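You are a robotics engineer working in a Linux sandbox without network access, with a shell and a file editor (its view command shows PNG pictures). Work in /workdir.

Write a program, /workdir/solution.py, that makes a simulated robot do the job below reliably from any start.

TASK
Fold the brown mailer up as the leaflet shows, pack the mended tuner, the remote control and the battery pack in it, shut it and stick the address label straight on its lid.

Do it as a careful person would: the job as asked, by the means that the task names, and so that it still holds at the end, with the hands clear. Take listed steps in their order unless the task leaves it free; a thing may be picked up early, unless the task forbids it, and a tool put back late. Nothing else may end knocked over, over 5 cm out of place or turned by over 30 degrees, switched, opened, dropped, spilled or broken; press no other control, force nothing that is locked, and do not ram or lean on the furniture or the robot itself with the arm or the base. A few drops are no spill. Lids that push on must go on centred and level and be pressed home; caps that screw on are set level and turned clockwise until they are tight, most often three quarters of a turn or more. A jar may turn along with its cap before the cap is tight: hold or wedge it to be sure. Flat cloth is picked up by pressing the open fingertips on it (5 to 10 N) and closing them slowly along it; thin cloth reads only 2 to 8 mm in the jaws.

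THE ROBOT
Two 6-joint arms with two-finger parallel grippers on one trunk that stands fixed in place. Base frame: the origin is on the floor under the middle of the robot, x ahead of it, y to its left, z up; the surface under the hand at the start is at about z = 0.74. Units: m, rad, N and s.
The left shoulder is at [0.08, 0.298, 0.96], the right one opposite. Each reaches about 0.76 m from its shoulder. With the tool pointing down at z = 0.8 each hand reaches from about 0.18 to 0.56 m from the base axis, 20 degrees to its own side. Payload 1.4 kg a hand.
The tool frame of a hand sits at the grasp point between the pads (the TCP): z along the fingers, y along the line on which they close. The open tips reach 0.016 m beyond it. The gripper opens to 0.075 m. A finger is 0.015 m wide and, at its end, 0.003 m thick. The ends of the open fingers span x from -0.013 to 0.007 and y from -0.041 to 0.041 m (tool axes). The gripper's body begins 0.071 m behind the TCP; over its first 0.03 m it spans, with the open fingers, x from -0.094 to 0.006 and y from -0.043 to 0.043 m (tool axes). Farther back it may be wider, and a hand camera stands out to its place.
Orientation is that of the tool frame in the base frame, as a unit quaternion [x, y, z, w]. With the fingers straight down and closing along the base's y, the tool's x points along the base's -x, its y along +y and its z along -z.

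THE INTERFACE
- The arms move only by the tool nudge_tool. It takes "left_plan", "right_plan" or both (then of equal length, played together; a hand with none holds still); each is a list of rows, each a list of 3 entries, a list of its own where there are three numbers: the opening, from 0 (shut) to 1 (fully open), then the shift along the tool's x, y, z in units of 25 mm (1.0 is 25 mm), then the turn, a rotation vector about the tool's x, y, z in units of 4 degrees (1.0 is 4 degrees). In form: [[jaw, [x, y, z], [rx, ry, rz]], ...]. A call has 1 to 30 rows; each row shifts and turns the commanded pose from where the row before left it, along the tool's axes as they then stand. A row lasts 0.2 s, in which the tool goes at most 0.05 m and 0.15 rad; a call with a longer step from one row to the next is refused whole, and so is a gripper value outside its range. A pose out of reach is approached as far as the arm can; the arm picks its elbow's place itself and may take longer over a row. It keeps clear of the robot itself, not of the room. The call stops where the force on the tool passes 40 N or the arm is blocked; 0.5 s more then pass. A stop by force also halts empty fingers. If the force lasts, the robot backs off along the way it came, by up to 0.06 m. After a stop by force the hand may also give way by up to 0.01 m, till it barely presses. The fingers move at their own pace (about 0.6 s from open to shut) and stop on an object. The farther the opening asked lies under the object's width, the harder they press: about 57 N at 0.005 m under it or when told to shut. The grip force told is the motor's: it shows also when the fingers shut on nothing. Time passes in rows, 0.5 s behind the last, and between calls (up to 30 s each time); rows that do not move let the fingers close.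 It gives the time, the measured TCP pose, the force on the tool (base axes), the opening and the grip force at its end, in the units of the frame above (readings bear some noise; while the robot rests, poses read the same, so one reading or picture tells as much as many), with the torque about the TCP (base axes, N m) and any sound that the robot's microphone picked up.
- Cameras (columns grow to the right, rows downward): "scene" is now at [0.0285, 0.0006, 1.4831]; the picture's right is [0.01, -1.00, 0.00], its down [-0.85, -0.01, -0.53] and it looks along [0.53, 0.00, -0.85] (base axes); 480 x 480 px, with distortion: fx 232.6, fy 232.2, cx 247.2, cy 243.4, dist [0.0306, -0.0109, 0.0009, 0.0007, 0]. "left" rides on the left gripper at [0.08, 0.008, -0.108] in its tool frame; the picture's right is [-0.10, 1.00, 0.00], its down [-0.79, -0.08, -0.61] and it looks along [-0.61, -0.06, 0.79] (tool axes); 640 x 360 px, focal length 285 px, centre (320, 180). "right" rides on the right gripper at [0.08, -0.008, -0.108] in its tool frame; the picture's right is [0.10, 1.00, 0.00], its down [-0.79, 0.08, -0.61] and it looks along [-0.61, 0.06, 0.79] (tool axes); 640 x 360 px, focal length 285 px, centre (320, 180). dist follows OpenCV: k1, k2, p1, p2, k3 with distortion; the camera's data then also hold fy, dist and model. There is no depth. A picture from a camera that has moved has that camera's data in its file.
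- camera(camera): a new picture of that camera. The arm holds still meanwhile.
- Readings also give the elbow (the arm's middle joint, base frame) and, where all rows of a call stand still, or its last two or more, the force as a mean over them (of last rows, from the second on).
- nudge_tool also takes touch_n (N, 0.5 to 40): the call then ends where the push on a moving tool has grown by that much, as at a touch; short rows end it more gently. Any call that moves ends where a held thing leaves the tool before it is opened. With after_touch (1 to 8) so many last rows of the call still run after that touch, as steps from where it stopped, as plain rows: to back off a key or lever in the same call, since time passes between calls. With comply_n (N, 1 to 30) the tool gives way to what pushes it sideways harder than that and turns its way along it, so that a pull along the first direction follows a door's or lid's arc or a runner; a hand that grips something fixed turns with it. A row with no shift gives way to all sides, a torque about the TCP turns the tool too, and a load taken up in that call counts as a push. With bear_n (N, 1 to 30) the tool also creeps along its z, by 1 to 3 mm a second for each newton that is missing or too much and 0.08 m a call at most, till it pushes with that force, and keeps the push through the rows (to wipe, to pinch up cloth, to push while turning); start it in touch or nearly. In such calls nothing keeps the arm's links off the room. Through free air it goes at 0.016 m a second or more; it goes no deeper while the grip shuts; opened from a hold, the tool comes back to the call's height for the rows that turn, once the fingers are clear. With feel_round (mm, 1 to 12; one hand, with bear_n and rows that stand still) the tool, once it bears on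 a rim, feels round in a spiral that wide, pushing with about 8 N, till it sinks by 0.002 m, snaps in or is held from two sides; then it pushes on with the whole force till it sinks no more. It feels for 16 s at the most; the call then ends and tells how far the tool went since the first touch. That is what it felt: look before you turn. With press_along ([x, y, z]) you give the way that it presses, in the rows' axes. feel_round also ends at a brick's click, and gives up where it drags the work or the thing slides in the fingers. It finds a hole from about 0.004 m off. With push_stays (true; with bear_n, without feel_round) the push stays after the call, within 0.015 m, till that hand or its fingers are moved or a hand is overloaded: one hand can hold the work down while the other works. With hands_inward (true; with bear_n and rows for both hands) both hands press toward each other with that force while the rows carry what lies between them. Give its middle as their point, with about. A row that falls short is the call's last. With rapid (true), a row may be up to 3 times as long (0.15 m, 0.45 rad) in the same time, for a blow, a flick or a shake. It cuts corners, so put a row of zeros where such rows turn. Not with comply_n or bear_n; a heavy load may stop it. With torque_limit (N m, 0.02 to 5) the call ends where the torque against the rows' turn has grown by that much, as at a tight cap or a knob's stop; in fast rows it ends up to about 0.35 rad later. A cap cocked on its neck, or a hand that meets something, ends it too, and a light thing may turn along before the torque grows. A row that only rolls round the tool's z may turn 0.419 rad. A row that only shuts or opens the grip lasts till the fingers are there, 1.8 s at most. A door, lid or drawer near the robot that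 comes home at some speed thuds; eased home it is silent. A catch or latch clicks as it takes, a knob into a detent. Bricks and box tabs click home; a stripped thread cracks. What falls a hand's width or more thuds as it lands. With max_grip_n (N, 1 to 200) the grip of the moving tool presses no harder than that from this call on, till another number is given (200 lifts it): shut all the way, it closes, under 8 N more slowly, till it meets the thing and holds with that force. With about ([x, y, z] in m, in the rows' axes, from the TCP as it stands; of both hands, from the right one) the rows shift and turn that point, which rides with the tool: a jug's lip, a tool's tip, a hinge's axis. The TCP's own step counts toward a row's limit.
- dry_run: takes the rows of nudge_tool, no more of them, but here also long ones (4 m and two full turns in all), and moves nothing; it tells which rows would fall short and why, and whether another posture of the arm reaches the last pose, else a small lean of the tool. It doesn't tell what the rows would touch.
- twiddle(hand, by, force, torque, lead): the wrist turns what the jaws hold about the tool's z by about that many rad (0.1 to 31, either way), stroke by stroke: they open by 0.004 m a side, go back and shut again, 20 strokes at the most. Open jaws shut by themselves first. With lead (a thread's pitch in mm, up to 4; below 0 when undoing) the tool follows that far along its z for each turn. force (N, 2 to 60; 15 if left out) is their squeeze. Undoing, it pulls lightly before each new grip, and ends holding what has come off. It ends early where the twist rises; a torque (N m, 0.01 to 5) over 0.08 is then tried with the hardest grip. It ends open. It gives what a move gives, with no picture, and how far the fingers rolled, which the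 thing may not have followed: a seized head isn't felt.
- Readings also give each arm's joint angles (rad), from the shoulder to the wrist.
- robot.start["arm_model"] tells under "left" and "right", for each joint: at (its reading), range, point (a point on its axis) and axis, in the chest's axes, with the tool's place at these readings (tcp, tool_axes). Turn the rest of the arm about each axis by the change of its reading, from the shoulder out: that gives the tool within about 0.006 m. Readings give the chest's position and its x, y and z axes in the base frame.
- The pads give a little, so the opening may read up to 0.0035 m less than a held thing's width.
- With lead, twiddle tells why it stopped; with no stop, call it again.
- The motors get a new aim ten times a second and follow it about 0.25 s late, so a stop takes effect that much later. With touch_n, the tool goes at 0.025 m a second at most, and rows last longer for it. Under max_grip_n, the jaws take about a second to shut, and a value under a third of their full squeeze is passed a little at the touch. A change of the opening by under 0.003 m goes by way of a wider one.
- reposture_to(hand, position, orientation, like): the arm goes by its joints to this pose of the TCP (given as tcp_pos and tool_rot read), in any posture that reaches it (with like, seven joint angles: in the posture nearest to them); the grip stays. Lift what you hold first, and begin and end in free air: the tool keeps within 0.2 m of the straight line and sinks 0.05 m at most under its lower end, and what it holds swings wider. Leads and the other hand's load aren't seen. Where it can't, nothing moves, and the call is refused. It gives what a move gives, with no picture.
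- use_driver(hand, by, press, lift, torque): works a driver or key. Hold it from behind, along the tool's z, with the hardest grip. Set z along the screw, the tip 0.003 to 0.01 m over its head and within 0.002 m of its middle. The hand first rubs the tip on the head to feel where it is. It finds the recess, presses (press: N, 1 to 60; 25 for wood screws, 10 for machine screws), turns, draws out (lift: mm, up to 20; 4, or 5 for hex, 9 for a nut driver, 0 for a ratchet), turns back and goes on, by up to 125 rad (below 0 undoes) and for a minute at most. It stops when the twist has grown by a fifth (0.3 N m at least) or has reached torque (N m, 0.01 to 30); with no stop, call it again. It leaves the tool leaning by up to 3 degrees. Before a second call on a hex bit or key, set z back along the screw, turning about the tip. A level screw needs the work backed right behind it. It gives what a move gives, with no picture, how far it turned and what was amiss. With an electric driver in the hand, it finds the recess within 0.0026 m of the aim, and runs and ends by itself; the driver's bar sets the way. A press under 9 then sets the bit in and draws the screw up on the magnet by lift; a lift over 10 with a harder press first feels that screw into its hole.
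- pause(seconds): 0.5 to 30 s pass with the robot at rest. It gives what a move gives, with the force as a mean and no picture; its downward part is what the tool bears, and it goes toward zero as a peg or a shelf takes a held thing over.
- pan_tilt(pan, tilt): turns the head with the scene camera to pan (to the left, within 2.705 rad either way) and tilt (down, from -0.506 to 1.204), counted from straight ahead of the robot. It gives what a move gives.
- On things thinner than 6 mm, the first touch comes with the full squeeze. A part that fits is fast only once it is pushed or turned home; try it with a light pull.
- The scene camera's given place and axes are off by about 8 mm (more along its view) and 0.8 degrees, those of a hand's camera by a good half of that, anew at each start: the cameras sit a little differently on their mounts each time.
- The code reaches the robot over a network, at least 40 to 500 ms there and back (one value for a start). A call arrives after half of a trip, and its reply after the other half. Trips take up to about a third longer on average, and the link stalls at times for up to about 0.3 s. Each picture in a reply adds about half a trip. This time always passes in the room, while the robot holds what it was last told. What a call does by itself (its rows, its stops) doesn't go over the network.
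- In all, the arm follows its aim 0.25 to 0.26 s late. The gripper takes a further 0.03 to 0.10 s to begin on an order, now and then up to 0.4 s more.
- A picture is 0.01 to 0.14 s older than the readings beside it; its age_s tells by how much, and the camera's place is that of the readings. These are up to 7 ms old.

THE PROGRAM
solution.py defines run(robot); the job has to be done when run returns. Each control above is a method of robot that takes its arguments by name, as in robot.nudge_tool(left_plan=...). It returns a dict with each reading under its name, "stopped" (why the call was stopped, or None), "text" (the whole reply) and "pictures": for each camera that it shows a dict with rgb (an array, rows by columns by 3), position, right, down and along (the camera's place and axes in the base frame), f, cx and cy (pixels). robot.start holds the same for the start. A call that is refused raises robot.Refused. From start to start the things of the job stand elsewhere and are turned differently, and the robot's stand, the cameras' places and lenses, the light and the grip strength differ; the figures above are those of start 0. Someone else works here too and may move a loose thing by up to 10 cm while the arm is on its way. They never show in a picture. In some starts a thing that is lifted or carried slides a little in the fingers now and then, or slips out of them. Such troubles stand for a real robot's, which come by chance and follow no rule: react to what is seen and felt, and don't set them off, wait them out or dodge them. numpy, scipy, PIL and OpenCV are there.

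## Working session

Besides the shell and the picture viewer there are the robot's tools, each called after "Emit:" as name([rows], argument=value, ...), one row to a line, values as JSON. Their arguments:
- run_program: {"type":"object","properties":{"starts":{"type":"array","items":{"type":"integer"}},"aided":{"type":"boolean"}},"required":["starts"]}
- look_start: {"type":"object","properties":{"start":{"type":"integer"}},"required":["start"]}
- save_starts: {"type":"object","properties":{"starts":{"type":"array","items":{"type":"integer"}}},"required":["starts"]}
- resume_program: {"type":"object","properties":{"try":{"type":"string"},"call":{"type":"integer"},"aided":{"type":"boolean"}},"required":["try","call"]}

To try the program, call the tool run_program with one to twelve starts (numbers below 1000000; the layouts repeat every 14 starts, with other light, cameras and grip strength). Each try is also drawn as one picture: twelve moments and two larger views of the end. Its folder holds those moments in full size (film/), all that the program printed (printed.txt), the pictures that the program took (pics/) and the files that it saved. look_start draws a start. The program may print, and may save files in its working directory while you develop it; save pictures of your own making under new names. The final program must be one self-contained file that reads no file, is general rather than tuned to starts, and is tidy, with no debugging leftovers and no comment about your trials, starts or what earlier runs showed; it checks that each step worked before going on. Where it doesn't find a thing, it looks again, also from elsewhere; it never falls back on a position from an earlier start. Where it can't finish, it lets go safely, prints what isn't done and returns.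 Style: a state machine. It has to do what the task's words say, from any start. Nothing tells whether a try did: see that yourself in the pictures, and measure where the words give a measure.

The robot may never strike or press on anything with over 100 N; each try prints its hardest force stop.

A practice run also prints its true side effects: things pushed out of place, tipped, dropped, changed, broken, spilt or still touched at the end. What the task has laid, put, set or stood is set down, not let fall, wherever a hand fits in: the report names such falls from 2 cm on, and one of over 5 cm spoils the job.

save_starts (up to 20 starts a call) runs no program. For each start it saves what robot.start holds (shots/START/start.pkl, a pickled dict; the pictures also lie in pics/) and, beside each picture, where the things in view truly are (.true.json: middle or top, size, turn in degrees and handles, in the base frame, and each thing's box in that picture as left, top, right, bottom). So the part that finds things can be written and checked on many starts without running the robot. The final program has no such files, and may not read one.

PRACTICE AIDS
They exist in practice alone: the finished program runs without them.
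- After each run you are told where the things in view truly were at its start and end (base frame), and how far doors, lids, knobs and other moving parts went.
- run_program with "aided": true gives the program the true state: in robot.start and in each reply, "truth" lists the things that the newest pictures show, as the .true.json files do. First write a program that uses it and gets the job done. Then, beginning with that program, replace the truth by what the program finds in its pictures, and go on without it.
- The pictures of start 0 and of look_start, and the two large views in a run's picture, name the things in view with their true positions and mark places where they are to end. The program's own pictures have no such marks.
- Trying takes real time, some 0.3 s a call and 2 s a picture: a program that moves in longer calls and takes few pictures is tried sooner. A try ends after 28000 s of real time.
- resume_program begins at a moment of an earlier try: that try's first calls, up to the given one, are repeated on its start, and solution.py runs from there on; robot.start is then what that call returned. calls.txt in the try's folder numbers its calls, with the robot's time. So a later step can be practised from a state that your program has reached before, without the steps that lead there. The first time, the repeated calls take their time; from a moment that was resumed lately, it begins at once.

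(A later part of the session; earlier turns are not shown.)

View /workdir/v/a.png

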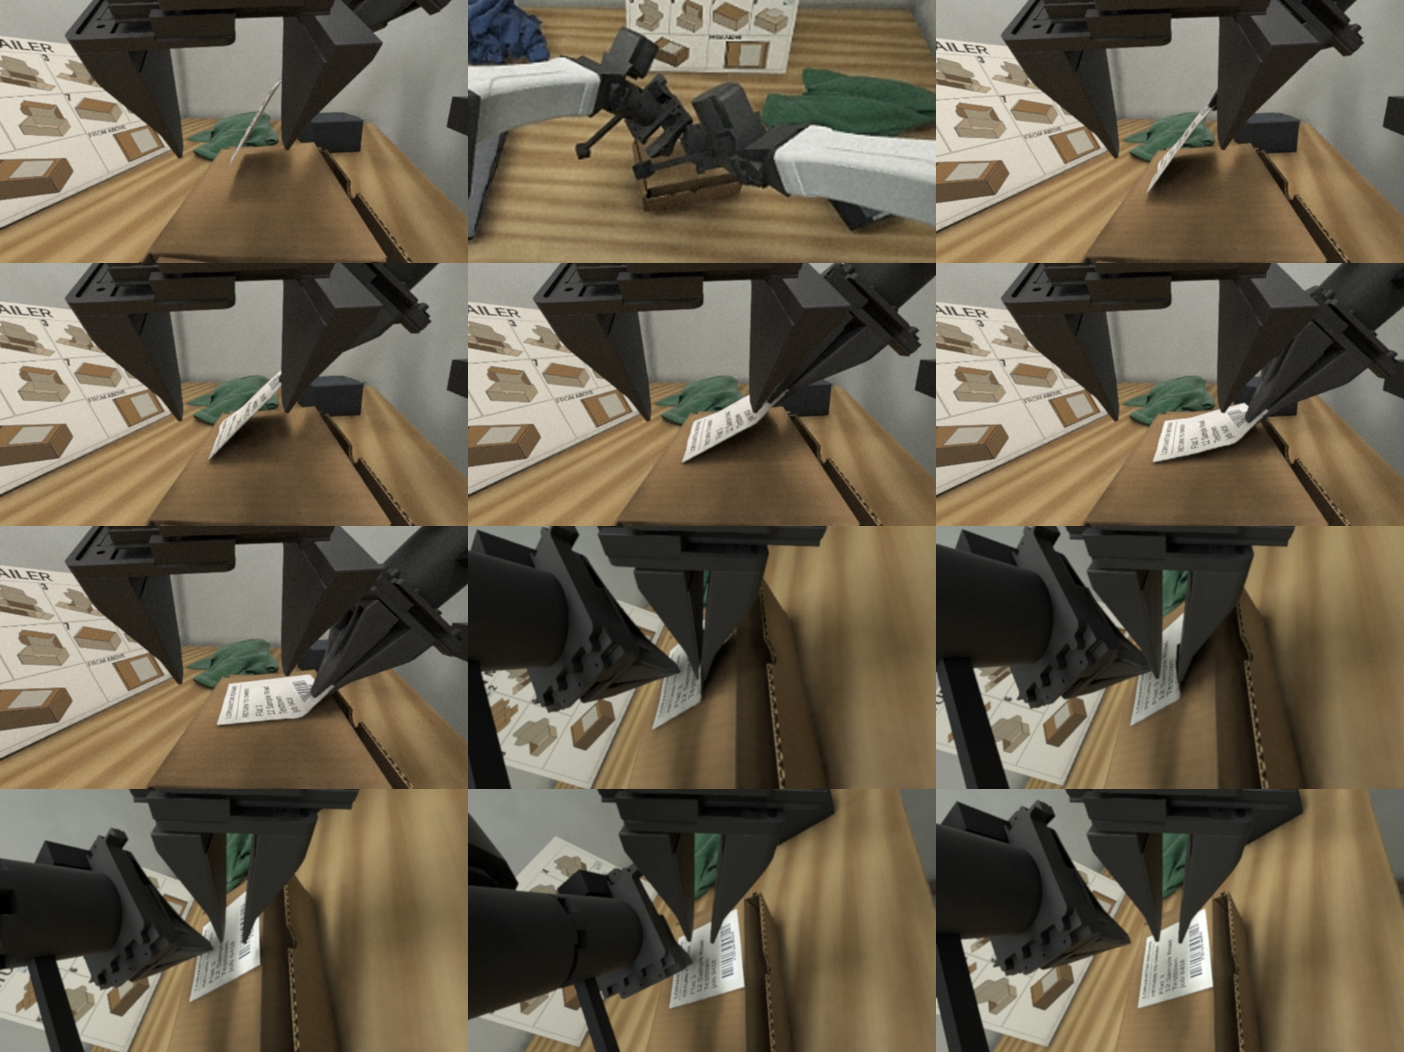

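```bash
cd /workdir; for e in 19 20 23 24 25; do echo "#### $e"; cat src/exp$e.py; done; echo "### 044"; sed -n '/^def run/,$p' runs/044_start12/solution.py; for r in 033 034 037 039 041; do echo "## $r"; cat runs/${r}_start12/log.txt | cut -c1-170 | tail -22; done
```

```text
#### 19
def wing(j,A,th,lid,ph,al,jaw=0.0,push=(0,0,0),out=0.0):
    s=A.side
    return j.on(('wing',s),{'back':th,'lid':lid,('wing',s):ph},(0.187+out*sind(al),s*(0.122+out*cosd(al)),0.0015),ori(-s*(90+al),90,-s*90),jaw,push)
def run(robot):
    j=resume(robot,'014_start12/ck_cal');retrack(j)
    L,R=j.left,j.right
    hold=j.at((0.19,-0.02,0.004),ori(45,35))
    j.move({R:hold.but(0.05*Z),L:j.at((0.2,0.14,0.06),ori(0,15),0.075)},speed=0.2)
    j.hold_down(R,hold,12)
    j.pry(L,vec(0.208,0.092,0),Y,0.065,0.114,rot(X,-10)@ori(0,18),35)
    show(j,'pried');j.let_up(R);retrack(j)
    hold=j.at((-0.01,0.04,0.004),ori(55,30))
    Rs=placement(('wing',1),{('wing',1):35})[0]@ori(-65,90,-90);f=-np.sign(Rs[2,1])
    j.move({R:hold.but(0.03*Z),L:j.at((0.18,0.18,0.05),Rs,0.04,finger=f)},speed=0.2)
    j.hold_down(R,hold,14);ck(j,'pried')
    j.move({L:j.at((0.185,0.17,0.007),Rs,0.04,finger=f)},speed=0.08)
    j.move({L:j.at((0.19,0.122,0.007),Rs,0.04,finger=f)},speed=0.05);show(j,'under');j.look(L)
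    j.move({L:wing(j,L,0,0,35,-25,0.01)},{L:wing(j,L,0,0,35,-25)},speed=0.03,rest=6,max_grip_n=12);show(j,f'pinch {L.width}')
    for th,ph,al in ((15,32,-22),(30,28,-15),(50,22,-5),(70,12,12),(85,5,25),(97,0,30)):
        j.move({L:wing(j,L,th,min(10,th/3),ph,al,push=(0,sind(ph)*-0,crease_moment(th,0.2)/0.12))},speed=0.06);show(j,f'carry{th}')
    j.look();ck(j,'up')
#### 20
def wing(j,A,th,lid,ph,al,jaw=0.0,push=(0,0,0),out=0.0,extra=(0,0,0)):
    s=A.side;out-=0.014
    P=j.on(('wing',s),{'back':th,'lid':lid,('wing',s):ph},(0.192+out*sind(al),s*(0.134+out*cosd(al)),0.0015),ori(-s*(90+al),90,-s*90),jaw,push)
    P.push=P.push+j.box.R@vec(*extra);return P
def run(robot):
    j=resume(robot,'033_start12/ck_pried');retrack(j)
    L,R=j.left,j.right
    Rs=placement(('wing',1),{('wing',1):35})[0]@ori(-65,90,-90);f=-np.sign(Rs[2,1])
    j.move({L:j.at((0.185,0.17,0.007),Rs,0.04,finger=f)},speed=0.08)
    j.move({L:j.at((0.195,0.122,0.009),Rs,0.04,finger=f)},speed=0.05);show(j,'under')
    j.move({L:wing(j,L,0,0,35,-25,0.01)},{L:wing(j,L,0,0,35,-25)},speed=0.03,rest=6,max_grip_n=12);show(j,f'pinch {L.width}')
    j.move(*[{L:wing(j,L,th,min(10,th/3),ph,al,push=(0,0,crease_moment(th,0.2)/0.12))} for th,ph,al in ((15,32,-22),(30,28,-15),(50,22,-5),(70,12,12),(85,5,25),(97,0,30))],speed=0.06);show(j,'up')
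    j.move({L:wing(j,L,88,3,0,30,extra=(-1.5,0,-4))},max_grip_n=60,rest=3);show(j,'eased')
    j.let_up(R);show(j,'holder off')
    j.move({R:j.at((-0.03,-0.1,0.08),ori(55,35,30),0.05)},{R:wing(j,R,88,3,0,30,0.05,out=0.06)},speed=0.15);retrack(j)
    j.move({R:wing(j,R,88,3,0,30,0.05)},speed=0.08);j.look();j.look(R)
    j.move({R:wing(j,R,88,3,0,30)},rest=5,max_grip_n=60);show(j,f'both {L.width} {R.width}');ck(j,'both')
    def both(th,lid,extra=(0,0,0)): return {A:wing(j,A,th,lid,0,30,extra=extra) for A in (L,R)}
    j.move(both(82,0));show(j,'easy')
    j.box=Frame([0.45,0,TABLE],0);j.move(both(82,0),speed=0.06);show(j,'moved');retrack(j)
    for th,lid,ex in ((85,3,(-1.5,0,-5)),(100,8,(-2,0,-5)),(115,10,(-1.5,0,-3.5)),(130,12,(-1,0,-2.5))):
        j.move(both(th,lid,ex),speed=0.06);show(j,f'over{th}')
    j.look()
    for th,lid,ex in ((110,6,(-1,0,-2)),(90,0,(0,0,-1))):
        j.move(both(th,lid,ex),speed=0.06);show(j,f'back{th}')
    j.move({A:A.goal.but(jaw=0.05) for A in (L,R)},rest=4);show(j,'free');ck(j,'back')
#### 23
def wing(j,A,th,lid,ph,al,jaw=0.0,push=(0,0,0),out=0.0,extra=(0,0,0)):
    s=A.side;out-=0.014
    P=j.on(('wing',s),{'back':th,'lid':lid,('wing',s):ph},(0.192+out*sind(al),s*(0.134+out*cosd(al)),0.0015),ori(-s*(90+al),90,-s*90),jaw,push)
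    P.push=P.push+j.box.R@vec(*extra);return P
def run(robot):
    j=resume(robot,'034_start12/ck_both')
    L,R=j.left,j.right
    def both(th,lid,extra=(0,0,0),ph=0,al=30,**k): return {A:wing(j,A,th,lid,ph,al,extra=extra,**k) for A in (L,R)}
    j.move(both(82,0))
    j.box=Frame([0.47,0,TABLE],0);j.move(both(82,0),speed=0.06);show(j,'moved');retrack(j)
    j.move(*[both(th,lid,ex) for th,lid,ex in ((85,3,(-1.5,0,-5)),(100,8,(-2,0,-5)),(115,10,(-1.5,0,-3.5)),(130,12,(-1,0,-2.5)))],speed=0.06);show(j,'over')
    j.move(both(145,12,(-0.7,0,-2.5),ph=-8),speed=0.04);show(j,'over')
    j.take(j.robot.pause(seconds=15));j.look();show(j,'held')
    j.move(*[both(th,lid,ex) for th,lid,ex in ((130,10,(-1,0,-2)),(110,6,(-1,0,-2)),(90,0,(0,0,-1)),(82,0,(0,0,-1)))],speed=0.06)
    j.move({A:A.goal.but(jaw=0.07) for A in (L,R)},rest=5,max_grip_n=200);show(j,f'free {L.width}')
    j.move({A:A.goal.but(-0.06*A.goal.R[:,2]) for A in (L,R)});j.look();show(j,'off','')
    retrack(j)
    hold=j.at((0.015,0.04,0.004),ori(-90,40),0.06)
    def edge(deg=0,pitch=-8,along=0,down=0,beyond=0,above=0,tilt=12,jaw=0.075):
        Rp=rot(Y,-tilt)@ori(90,pitch)
        ray,n=vec(-cosd(deg),0,sind(deg)),vec(sind(deg),0,cosd(deg))
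        return j.at(vec(-0.064,-0.035,0)+(0.073+beyond)*ray+above*Z+0.006*Rp[:,0],Rp,jaw,crease_moment(deg,0.2)/0.073*n-along*ray-down*Z,np.sign(-Rp[0,1]))
    j.move({L:j.at((-0.01,0.17,0.1),ori(-80,45,-45),0.06),R:j.at((-0.06,-0.17,0.1),ori(80,35,45),0.075)},{L:hold.but(0.03*Z),R:edge(beyond=0.005,above=0.03)},speed=0.2)
    j.hold_down(L,hold,13);show(j,'hold')
    j.move({R:edge(beyond=0.005,above=0.008)});j.move({R:edge(beyond=0.005)},speed=0.02)
    j.move(*[{R:edge(0,-8,a,d)} for a,d in ((1,0),(1,7),(2,0),(2,7),(4,5),(5,0))],speed=0.04);show(j,'in','r');j.look(R)
    for deg,pitch in ((3,8),(6,22),(9,35),(18,35),(30,35)):
        j.move({R:edge(deg,pitch,5.5)},speed=0.03);show(j,f'arc{deg}','r')
    j.look(R)
#### 24
def run(robot):
    j=resume(robot,'037_start12',89)
    L,R=j.left,j.right
    def edge(deg=0,pitch=0,along=0,down=0,beyond=0,above=0,jaw=0.075):
        Rp=rot(Y,-tilt)@ori(90,pitch)
        ray,n=vec(-cosd(deg),0,sind(deg)),vec(sind(deg),0,cosd(deg))
        return j.at(vec(-0.064,-0.035,0)+(0.073+beyond)*ray+above*Z+0.006*Rp[:,0],Rp,jaw,crease_moment(deg,0.2)/0.073*n-along*ray-down*Z,np.sign(-Rp[0,1]))
    for i,(tilt,F,sp) in enumerate(((12,5,0.12),(12,5,0.24),(5,5,0.12),(12,3,0.12),(20,5,0.12),(12,7,0.12),(5,7,0.2),(30,5,0.12))):
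        if i:
            j.move({R:edge(beyond=0.005,above=0.008)});j.move({R:edge(beyond=0.005)},speed=0.02)
            j.move(*[{R:edge(0,0,a,d)} for a,d in ((1,0),(1,7),(2,0),(2,7),(F-1,5),(F,2))],speed=0.04);show(j,'in','r')
        j.move(*[{R:edge(d,0,F)} for d in (15,30)],speed=sp);show(j,f'{tilt,F,sp}','r')
        j.move({R:edge(15,0,3)},{R:edge(15,beyond=0.012).but()});retrack(j)
        if TR['brown mailer front wall']['now']>3: break
#### 25
def ear(j,A,t,wall,ph,r=0.04,load=1.0,jaw=0.0):
    s=A.side;name='front' if t<0 else 'back'
    Rp,sh=placement((name+' ear',s),{name:wall,(name+' ear',s):ph})
    p=Rp@vec(t*0.108,s*(0.1005+r),-0.003)+sh
    return j.at(p,ori(-s*(80 if t<0 else 88),48),jaw,load*crease_moment(max(ph,0),0.067)/r*Rp[:,2])
def run(robot):
    j=resume(robot,'039_start12',116)
    L,R=j.left,j.right;retrack(j)
    def edge(deg,pitch,along,tilt,jaw,lag,beyond=0,down=0):
        Rp=rot(Y,-tilt)@ori(90,pitch)
        ray,n=vec(-cosd(deg),0,sind(deg)),vec(sind(deg),0,cosd(deg))
        return j.at(vec(-0.064,-0.04,0)+(0.073+beyond)*ray-lag*Z,Rp,jaw,crease_moment(deg,0.2)/0.073*n-along*ray-down*Z,np.sign(-Rp[0,1]))
    j.move({R:edge(0,0,0,35,0.04,-0.012,0.008)});j.move({R:edge(0,0,0,35,0.04,-0.001,0.006)},speed=0.02)
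    j.move({R:edge(0,0,3,35,0.04,-0.002,-0.003)},{R:edge(10,0,5,35,0.04,0.008,-0.005)},{R:edge(25,5,5,35,0.04,0.01,-0.006)},speed=0.04);show(j,'25')
    j.move({R:edge(42,10,4,30,0.04,0.011,-0.004)},{R:edge(55,15,3,22,0.04,0.013,-0.003)},speed=0.06);show(j,'55')
    j.move({R:edge(70,28,2,12,0.03,0.018)},{R:edge(88,38,1,3,0.025,0.026)},speed=0.06);show(j,'88')
    hold=j.at((-0.064,-0.04,0.047),ori(90,38),0,(3,0,0))
    j.move({R:hold},rest=4,max_grip_n=60);show(j,f'pinch {R.width}')
    if R.width<0.001 and not hasattr(robot,'adopt'): return
    j.move({R:hold.but(push=(0,0,-8))});j.let_up(L,0.06);show(j,'holder off')
    j.move({L:j.at((-0.02,0.19,0.07),ori(-85,48))},{L:ear(j,L,-1,90,-15,0.09,0)},{L:ear(j,L,-1,90,-25,0.045)},speed=0.15);j.look();retrack(j);show(j,'ready')
    j.move(*[{L:ear(j,L,-1,90,ph)} for ph in (0,30,60,90,120)],speed=0.05);show(j,'ear')
    j.move(*[{L:ear(j,L,-1,90,ph,load=l)} for ph,l in ((90,0.5),(60,0))],{L:j.at((0,0.19,0.045),ori(-85,48))},{L:ear(j,L,1,76,-15,0.09,0)},{L:ear(j,L,1,76,-30,0.047)});retrack(j);show(j,'ready')
    j.move(*[{L:ear(j,L,1,w,ph)} for w,ph in ((77,0),(79,30),(80,60),(78,90),(76,120))],speed=0.05);show(j,'ear')
    j.move(*[{L:ear(j,L,1,76,ph,load=l)} for ph,l in ((90,0.5),(60,0))],{L:j.at((0,0.19,0.05),ori(-85,48))});j.look();show(j,'done')
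### 044
def run(robot):
    j=resume(robot,'043_start12',134)
    L,R=j.left,j.right;retrack(j)
    def hold(down,tip=0,roll=0,wall=90):
        T=rot(X,roll)@rot(Y,tip);h=vec(0.064,-0.103,0);W=rot(Y,wall-90)
        return j.at(h+T@(vec(-0.064,-0.036,0)+W@vec(0,0,0.049)-h),T@W@ori(90,38),0,(0,0,-down))
    j.move(*[{L:ear(j,L,1,w,ph)} for w,ph in ((75,135),(75,155))],speed=0.05);show(j,'ear')
    j.move(*[{L:ear(j,L,1,76,ph,load=l)} for ph,l in ((120,0.6),(90,0.2),(70,0))],{L:j.at((0.01,0.19,0.04),side(1,60,15))},{L:j.at((-0.02,0.272,0.03),side(1,50,20))});retrack(j);show(j,'off')
    j.move({R:hold(1,14,4,72),L:j.at((-0.02,0.272,0.009),side(1,50,20))},speed=0.05);show(j,'lifted')
    j.move({L:j.at((-0.02,0.23,0.009),side(1,50,20))},speed=0.05);show(j,'under')
    def roll(al,be,a,b,gap=0,load=1):
        f={('outer',1):al,('top',1):min(be,90),('inner',1):max(be-90,0)}
        Lp=folded(('inner',1),f,(0,0.1833+b,-0.0015));Tp=folded(('outer',1),f,(0,0.1766-a,-gap))
        d=Tp-Lp;lean=np.degrees(np.arctan2(-d[2],d[1]))
        return j.at((Lp+Tp)/2,side(1,lean,25),np.linalg.norm(d),load*vec(0,-3,0))
    def single(al,lean,r=0.058):
        f={('outer',1):al}
        return j.at(folded(('outer',1),f,(0,0.103+r,-0.004)),side(1,lean,25),0,2.5*placement(('outer',1),f)[0][:,2])
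    j.move({R:hold(8,wall=72),L:j.at((-0.01,0.215,0.018),side(1,55,20))},speed=0.05);retrack(j)
    j.move({R:hold(8,wall=72),L:single(20,55)},speed=0.05);show(j,'20')
    j.move({L:single(45,60)},speed=0.05);show(j,'45');j.look(R)
    j.move({L:single(68,65)},{L:single(90,68,0.054)},speed=0.05);show(j,'90');j.look(R)
    j.move({R:hold(8)},speed=0.05);show(j,'wall');retrack(j)
    for k in ((90,40,0.02,0.042),(90,90,0.022,0.045),(90,120,0.026,0.048),(90,150,0.035,0.048),(90,180,0.045,0.045)):
        j.move({L:roll(*k)},speed=0.04,max_grip_n=40);show(j,f'{k[:2]} w{L.width}');j.look(R)
    j.look()
## 033
75s in: box(362,-5,742) y-3 t0  | l(209,116,9)e(1,-4,1)r(-0,-0,-0)F(4,4,-2)
76s arc6: box(362,-5,742) y-3 t0 lw=2 | l(209,116,11)e(1,-4,-4)r(-0,-0,-0)F(-1,5,-2)
79s free: box(362,-5,742) y-3 t0  | 
87s in: box(362,-5,742) y-3 t0  | l(209,116,9)e(1,-4,1)r(-0,-0,-0)F(1,5,-1)
88s arc12: box(362,-5,742) y-3 t0 lw=7 | l(210,116,18)e(2,-3,-4)r(-0,-0,-0)F(-0,6,-3)
90s arc23: box(362,-5,742) y-3 t0 lw=1 | l(201,75,38)e(-7,-39,4)r(-5,0,-3)F(3,-2,-1)
91s free: box(362,-5,742) y-3 t0 lw=1 | 
99s in: box(362,-5,742) y-3 t0 lw=2 | l(209,116,11)e(1,-4,2)r(-0,-0,-0)F(-2,5,-1)
100s arc12: box(362,-5,742) y-3 t0 lw=9 | l(209,116,18)e(1,-3,-3)r(-0,0,-0)F(0,4,-2)
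102s arc23: box(362,-5,742) y-3 t0 lw=22 | l(209,112,33)e(1,-3,-1)r(-0,-0,-0)F(2,4,-1)
104s arc35: box(362,-5,742) y-3 t0 lw=30 | l(210,107,41)e(2,-1,-4)r(-0,0,-0)F(-8,8,1)
107s pried: box(362,-5,742) y-3 t0 lw=11 | l(209,127,76)e(1,-2,4)r(0,-0,-0)F(0,-0,-0) r(188,-21,3)e(-2,-1,-1)r(-1,0,-0)F(-2,0,18)
## checkpoint pried: call 59 t 116.5
120s under: box(363,-5,741) y-3 t0 lw=14 | l(191,123,20)e(1,12,-4)r(0,1,2)F(-6,4,4) r(-15,36,3)e(-5,-4,-1)r(-1,1,0)F(-2,0,22)
123s pinch 0.0031: box(362,-6,741) y-4 t0 lw=31 | l(190,120,21)e(3,4,3)r(-1,-1,0)F(-1,2,3) r(-15,35,4)e(-5,-5,-0)r(-1,1,0)F(-3,-0,22)
125s carry15: box(362,-6,741) y-4 t0 B=9 Lid=6 lw=33 | l(182,120,48)e(6,3,-4)r(1,1,2)F(6,-1,-4) r(-15,35,4)e(-5,-5,-0)r(-1,1,0)F(-2,-0,22)
126s carry30: box(362,-6,741) y-4 t0 B=23 Lid=10 lw=32 | l(163,122,75)e(6,4,-6)r(0,2,3)F(5,-1,-5) r(-15,35,4)e(-5,-5,-0)r(-1,1,0)F(-2,-1,22)
128s carry50: box(362,-6,741) y-4 t0 B=43 Lid=11 lw=28 | l(130,124,100)e(3,5,-6)r(0,2,2)F(4,1,-4) r(-15,35,4)e(-5,-5,-0)r(-1,1,0)F(-2,-0,21)
130s carry70: box(362,-6,741) y-4 t0 B=67 Lid=9 lw=18 | l(92,133,113)e(0,11,-8)r(1,3,2)F(1,5,-4) r(-14,36,4)e(-4,-4,-0)r(-1,1,0)F(-2,0,22)
132s carry85: box(362,-6,741) y-4 t0 B=85 Lid=7 lw=11 | l(61,137,114)e(-2,15,-9)r(2,3,2)F(5,6,-2) r(-14,36,4)e(-4,-4,-0)r(-1,1,0)F(-2,0,21)
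134s carry97: box(363,-6,741) y-4 t0 B=95 Lid=6 lw=12 | l(42,137,112)e(1,15,-10)r(2,3,3)F(5,6,-0) r(-14,36,4)e(-4,-4,-0)r(-1,1,0)F(-2,1,22)
## checkpoint up: call 70 t 134.2
## 034
120s under: box(363,-5,741) y-3 t0 lw=14 | l(195,123,19)e(-0,12,-6)r(0,1,2)F(-5,4,4) r(-15,36,3)e(-5,-4,-1)r(-1,1,0)F(-3,0,21)
122s pinch 0.0026: box(363,-6,741) y-4 t0 lw=32 | l(198,117,22)e(-0,1,4)r(-2,0,-1)F(-5,0,3) r(-14,35,4)e(-4,-5,-0)r(-1,0,0)F(-3,-1,22)
   !! the right forearm leant on something, up to 5 N
130s up: box(363,-6,741) y-4 t0 B=94 Lid=7 lw=11 | l(43,132,116)e(2,10,-4)r(0,2,2)F(6,4,0) r(-14,36,4)e(-4,-4,-0)r(-1,0,0)F(-3,-0,22)
   !! the right forearm leant on something, up to 7 N
132s eased: box(363,-6,741) y-4 t0 B=86 Lid=4 lw=3 | l(68,131,118)e(2,9,-4)r(2,1,1)F(-1,2,5) r(-14,36,4)e(-4,-4,0)r(-1,0,0)F(-3,-0,21)
135s holder off: box(358,-6,743) y-6 t1 B=86 Lid=5 lfe=1 lo=1 lw=5 | l(67,130,118)e(1,8,-5)r(1,1,1)F(-2,-0,5) r(-9,41,34)e(1,1,0)r(-0,0,0)F(-1,0,-3)
144s both 0.0022 0.0022: box(353,-5,743) y-8 t1 Lid=5 lo=1 lw=6 rw=-1 | l(65,135,118)e(0,6,-4)r(1,1,1)F(-3,1,4) r(64,-123,121)e(-1,-1,-2)r(0,1,-0)F(-0,-0,-0)
## checkpoint both: call 71 t 143.5
145s easy: box(348,-12,744) y-7 t1 B=75 Lid=5 lo=1 lw=3 | l(81,133,116)e(-0,11,-5)r(1,2,1)F(-5,2,-0) r(79,-126,119)e(-1,-4,-2)r(-0,1,-1)F(-4,-1,1)
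148s moved: box(439,-8,744) y1 t1 B=74 Lid=6 lo=1 lw=1 rw=1 | l(77,127,116)e(-4,5,-6)r(1,2,1)F(-6,0,-1) r(80,-131,118)e(-1,-9,-3)r(-0,2,-1)F(-7,-0,1)
149s over85: box(434,-6,741) y-2 t0 Lid=6 lw=4 rw=-2 | l(74,134,117)e(2,12,-5)r(2,1,2)F(6,2,5) r(69,-125,114)e(-3,-3,-8)r(-0,1,-0)F(5,-1,2)
151s over100: box(434,-7,741) y-2 t0 Lid=3 lw=4 rw=-1 | l(33,135,113)e(-4,13,-6)r(0,3,2)F(3,8,6) r(28,-126,112)e(-8,-4,-7)r(-1,3,-1)F(4,-3,4)
153s over115: box(435,-11,741) y-1 t0 lw=3 | l(0,133,100)e(-5,11,-7)r(-0,3,2)F(1,8,3) r(-2,-128,99)e(-8,-6,-8)r(-0,3,-1)F(1,-7,3)
154s over130: box(441,-12,741) y0 t0 lfe=1 lbe=-2 rbe=-2 lw=2 | l(-21,132,79)e(0,10,-8)r(0,2,2)F(2,6,4) r(-23,-130,78)e(-2,-8,-9)r(-0,1,-1)F(1,-7,4)
157s back110: box(444,-11,741) y-1 t0 Lid=-3 lbe=-1 rbe=-1 lw=4 rw=-1 | l(19,129,106)e(1,8,-7)r(1,2,2)F(-4,1,4) r(15,-127,105)e(-3,-5,-9)r(-1,2,-1)F(-3,-0,2)
159s back90: box(445,-12,743) y-1 t1 lbe=-1 rbe=-1 lo=1 lw=3 rw=-1 | l(70,129,119)e(6,7,-3)r(2,-1,1)F(-4,1,3) r(67,-127,119)e(3,-5,-4)r(-1,-0,-0)F(-5,1,2)
160s free: box(443,-11,741) y-2 t0 B=81 lbe=-1 rbe=-1 lw=9 rw=1 | l(68,126,119)e(4,4,-4)r(1,0,1)F(-3,-1,1) r(65,-125,117)e(1,-3,-6)r(-1,0,-0)F(-4,1,0)
## checkpoint back: call 81 t 160.5
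## 037
#73 148s moved: box(462,-7,745) y0 t2 B=73 Lid=7 lo=1 lw=2 | l(81,126,119)e(1,5,-2)r(1,1,1)F(2,1,1) r(81,-131,120)e(1,-9,-1)r(-0,1,-1)F(-9,-1,-1)
#74 152s over: box(463,-11,741) y-1 t0 lfe=1 lbe=-2 rbe=-2 lw=2 B~136 | l(-21,131,79)e(-1,10,-8)r(0,1,1)F(2,5,3) r(-23,-130,78)e(-2,-8,-9)r(-0,1,-1)F(1,-5,4)
#75 154s over: box(461,-11,741) y-2 t0 lfe=1 lbe=-10 rbe=-10 lw=-7 rw=-7 | l(-32,131,67)e(6,10,1)r(0,-1,2)F(2,6,4) r(-35,-129,67)e(3,-8,1)r(-0,-1,-1)F(2,-6,4)
#77 170s held: box(461,-11,741) y-2 t0 lfe=1 lbe=-22 rbe=-22 lw=-7 rw=-8 | l(-34,131,64)e(4,10,-2)r(1,-1,2)F(2,6,4) r(-37,-129,64)e(1,-8,-2)r(-0,-1,-1)F(1,-4,4)
#79 177s free 0.07: box(467,-12,741) y-1 t0 B=82 Lid=1 lbe=-9 rbe=-9 lw=1 | l(85,125,123)e(4,3,2)r(1,-1,0)F(-4,-0,0) r(85,-126,120)e(4,-4,-1)r(-0,-1,-0)F(-5,1,0)
   !! miss left 0.0059 [ 0.0041  1.076   0.7041  1.4359  0.547  -1.4322]
   !! miss right 0.003 [-0.0607  1.0333  0.7883  1.4359  0.4604 -1.5969]
#81 178s off: box(467,-12,741) y-1 t0 lbe=-9 rbe=-9 lw=1 | 
#85 189s hold: box(468,-16,741) y-2 t0 B=76 Lid=2 lfe=1 lbe=-9 lw=1 | l(13,40,5)e(-2,-0,1)r(0,0,-0)F(0,0,17) r(-106,-41,37)e(-0,-0,-1)r(-0,0,0)F(-2,-4,1)
#88 196s in: box(468,-16,741) y-2 t0 B=76 Lid=2 lfe=1 lbe=-9 lw=1 | r(-97,-41,12)e(4,-0,3)r(-0,-0,0)F(-5,1,-2)
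#90 198s arc3: box(468,-16,741) y-2 t0 B=76 Lid=2 lfe=1 lbe=-9 lw=1 | r(-96,-42,11)e(4,-1,0)r(-0,-1,-0)F(-2,4,-1)
#91 200s arc6: box(468,-16,741) y-2 t0 B=76 Lid=2 lfe=1 lbe=-9 lw=1 | r(-96,-42,13)e(4,-2,-0)r(-0,-0,-0)F(-1,3,-2)
#92 202s arc9: box(468,-16,741) y-2 t0 B=76 Lid=2 lfe=1 lbe=-9 lw=1 | r(-96,-43,14)e(3,-3,-2)r(-1,-0,-0)F(-3,3,-1)
#93 204s arc18: box(469,-16,741) y-2 t0 F=6 B=76 Lid=2 lfe=1 lbe=-9 lw=1 | r(-95,-43,22)e(1,-3,-5)r(-1,0,-0)F(-5,1,-4)
#94 205s arc30: box(469,-16,741) y-2 t0 B=76 Lid=2 lfe=1 lbe=-9 lw=1 | r(-52,-35,58)e(38,5,17)r(2,-8,-2)F(-1,1,-3)
## 039
#90 198s (12, 5, 0.12): box(468,-16,741) y-2 t0 B=76 Lid=2 lfe=1 lbe=-9 lw=1 | r(-79,-40,41)e(12,1,-4)r(-1,-2,1)F(-3,0,-4)
#94 207s in: box(468,-16,741) y-2 t0 B=76 Lid=2 lfe=1 lbe=-9 lw=1 | r(-97,-40,10)e(3,1,2)r(0,-1,0)F(-5,1,-1)
#95 208s (12, 5, 0.24): box(469,-16,741) y-2 t0 B=76 Lid=2 lfe=1 lbe=-9 lw=1 | r(-80,-42,42)e(10,-1,-2)r(-1,-2,1)F(-4,0,-4)
#99 217s in: box(469,-16,741) y-2 t0 B=76 Lid=2 lfe=1 lbe=-9 lw=1 | r(-96,-41,5)e(3,0,2)r(-0,-0,0)F(-4,0,-1)
#100 218s (5, 5, 0.12): box(469,-16,741) y-2 t0 B=76 Lid=2 lfe=1 lbe=-9 lw=1 | r(-90,-48,26)e(-1,-7,-13)r(-2,0,3)F(-6,1,-6)
#104 227s in: box(469,-16,741) y-2 t0 B=76 Lid=2 lfe=1 lbe=-9 lw=1 | r(-98,-41,9)e(2,0,2)r(-0,-0,0)F(-1,4,2)
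#105 228s (12, 3, 0.12): box(469,-16,741) y-2 t0 B=76 Lid=2 lfe=1 lbe=-9 lw=1 | r(-81,-42,44)e(9,-1,-0)r(-1,-2,1)F(-4,0,-3)
#109 238s in: box(469,-16,741) y-2 t0 B=76 Lid=2 lfe=1 lbe=-9 lw=1 | r(-98,-40,16)e(4,1,3)r(0,-0,0)F(-6,0,-2)
#110 239s (20, 5, 0.12): box(469,-16,741) y-2 t0 F=1 B=76 Lid=2 lfe=1 lbe=-9 lw=1 | r(-64,-29,65)e(28,12,16)r(3,-6,-0)F(-0,-0,-1)
#114 248s in: box(470,-16,741) y-2 t0 F=1 B=76 Lid=2 lfe=1 lbe=-9 lw=1 | r(-96,-42,10)e(5,-1,2)r(-0,-1,0)F(-9,-2,-2)
#115 249s (12, 7, 0.12): box(474,-17,741) y0 t0 F=20 B=75 Lid=2 lfe=1 lbe=-9 lw=1 | r(-85,-45,35)e(5,-4,-9)r(-1,-0,0)F(-6,0,-4)
## 041
#119 257s 25: box(475,-16,741) y0 t0 F=17 B=75 Lid=2 lfe=1 lbe=-9 lw=1 | l(10,44,5)e(1,-1,1)r(-1,-0,-0)F(0,-0,17) r(-106,-40,25)e(2,0,-4)r(-0,-0,-0)F(-3,4,-4)
#120 258s 55: box(476,-17,741) y1 t0 F=41 B=75 Lid=2 lfe=1 lbe=-9 lw=1 | l(11,44,5)e(2,-1,1)r(-1,-0,-0)F(-0,-0,16) r(-89,-39,46)e(-3,1,-6)r(0,1,0)F(-5,0,-4)
#121 261s 88: box(477,-16,741) y1 t0 F=91 B=75 Lid=2 lfe=1 lbe=-9 rbe=-9 lw=1 | l(10,44,4)e(2,-1,0)r(-1,-0,-0)F(0,-0,16) r(-44,-35,54)e(10,5,6)r(1,-2,0)F(-7,-1,1)
#122 263s pinch 0.0026: box(478,-16,741) y2 t0 F=89 B=75 Lid=2 lfe=1 lbe=-9 lw=1 | l(11,44,4)e(2,-1,0)r(-1,-0,-0)F(0,-1,16) r(-55,-36,53)e(9,4,6)r(1,-2,1)F(-5,-4,3)
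#124 267s holder off: box(478,-16,741) y2 t0 F=89 B=75 Lid=2 lfe=1 lbe=-9 lw=1 | l(9,43,67)e(0,-2,3)r(-1,1,-0)F(-0,0,-2) r(-59,-37,50)e(5,3,3)r(1,-1,1)F(-0,-2,14)
#126 270s ready: box(478,-16,741) y2 t0 F=88 B=75 lfe=1 lbe=-9 rbe=-9 | l(-86,139,44)e(1,-2,-1)r(-0,0,-0)F(-3,1,1) r(-65,-35,50)e(4,3,3)r(1,-1,1)F(1,-1,13)
#127 274s ear: box(479,-17,741) y1 t0 F=88 B=75 lfe=143 lbe=-9 lw=1 | l(-38,73,46)e(-11,-11,1)r(-2,2,-2)F(-3,3,1) r(-65,-36,50)e(5,3,3)r(1,-1,1)F(0,-1,13)
#128 278s ready: box(482,-21,741) y-1 t0 F=88 B=75 lfe=73 lbe=-9 lw=5 | l(92,164,39)e(3,15,1)r(0,0,2)F(3,6,-1) r(-66,-35,50)e(6,2,3)r(1,-1,-0)F(1,0,11)
#129 282s ear: box(483,-22,742) y-2 t0 F=88 B=72 Lid=2 lfe=73 lbe=-9 lw=114 | l(50,73,61)e(11,-11,8)r(-2,-3,-1)F(-6,2,0) r(-65,-36,50)e(6,2,3)r(1,-1,-1)F(1,-1,12)
#131 284s done: box(483,-22,741) y-2 t0 F=88 B=73 lfe=73 lbe=-9 lw=58 | l(2,190,48)e(2,-0,-2)r(0,-0,-0)F(5,0,-1) r(-65,-36,50)e(6,2,3)r(1,-1,-1)F(1,-1,13)
```

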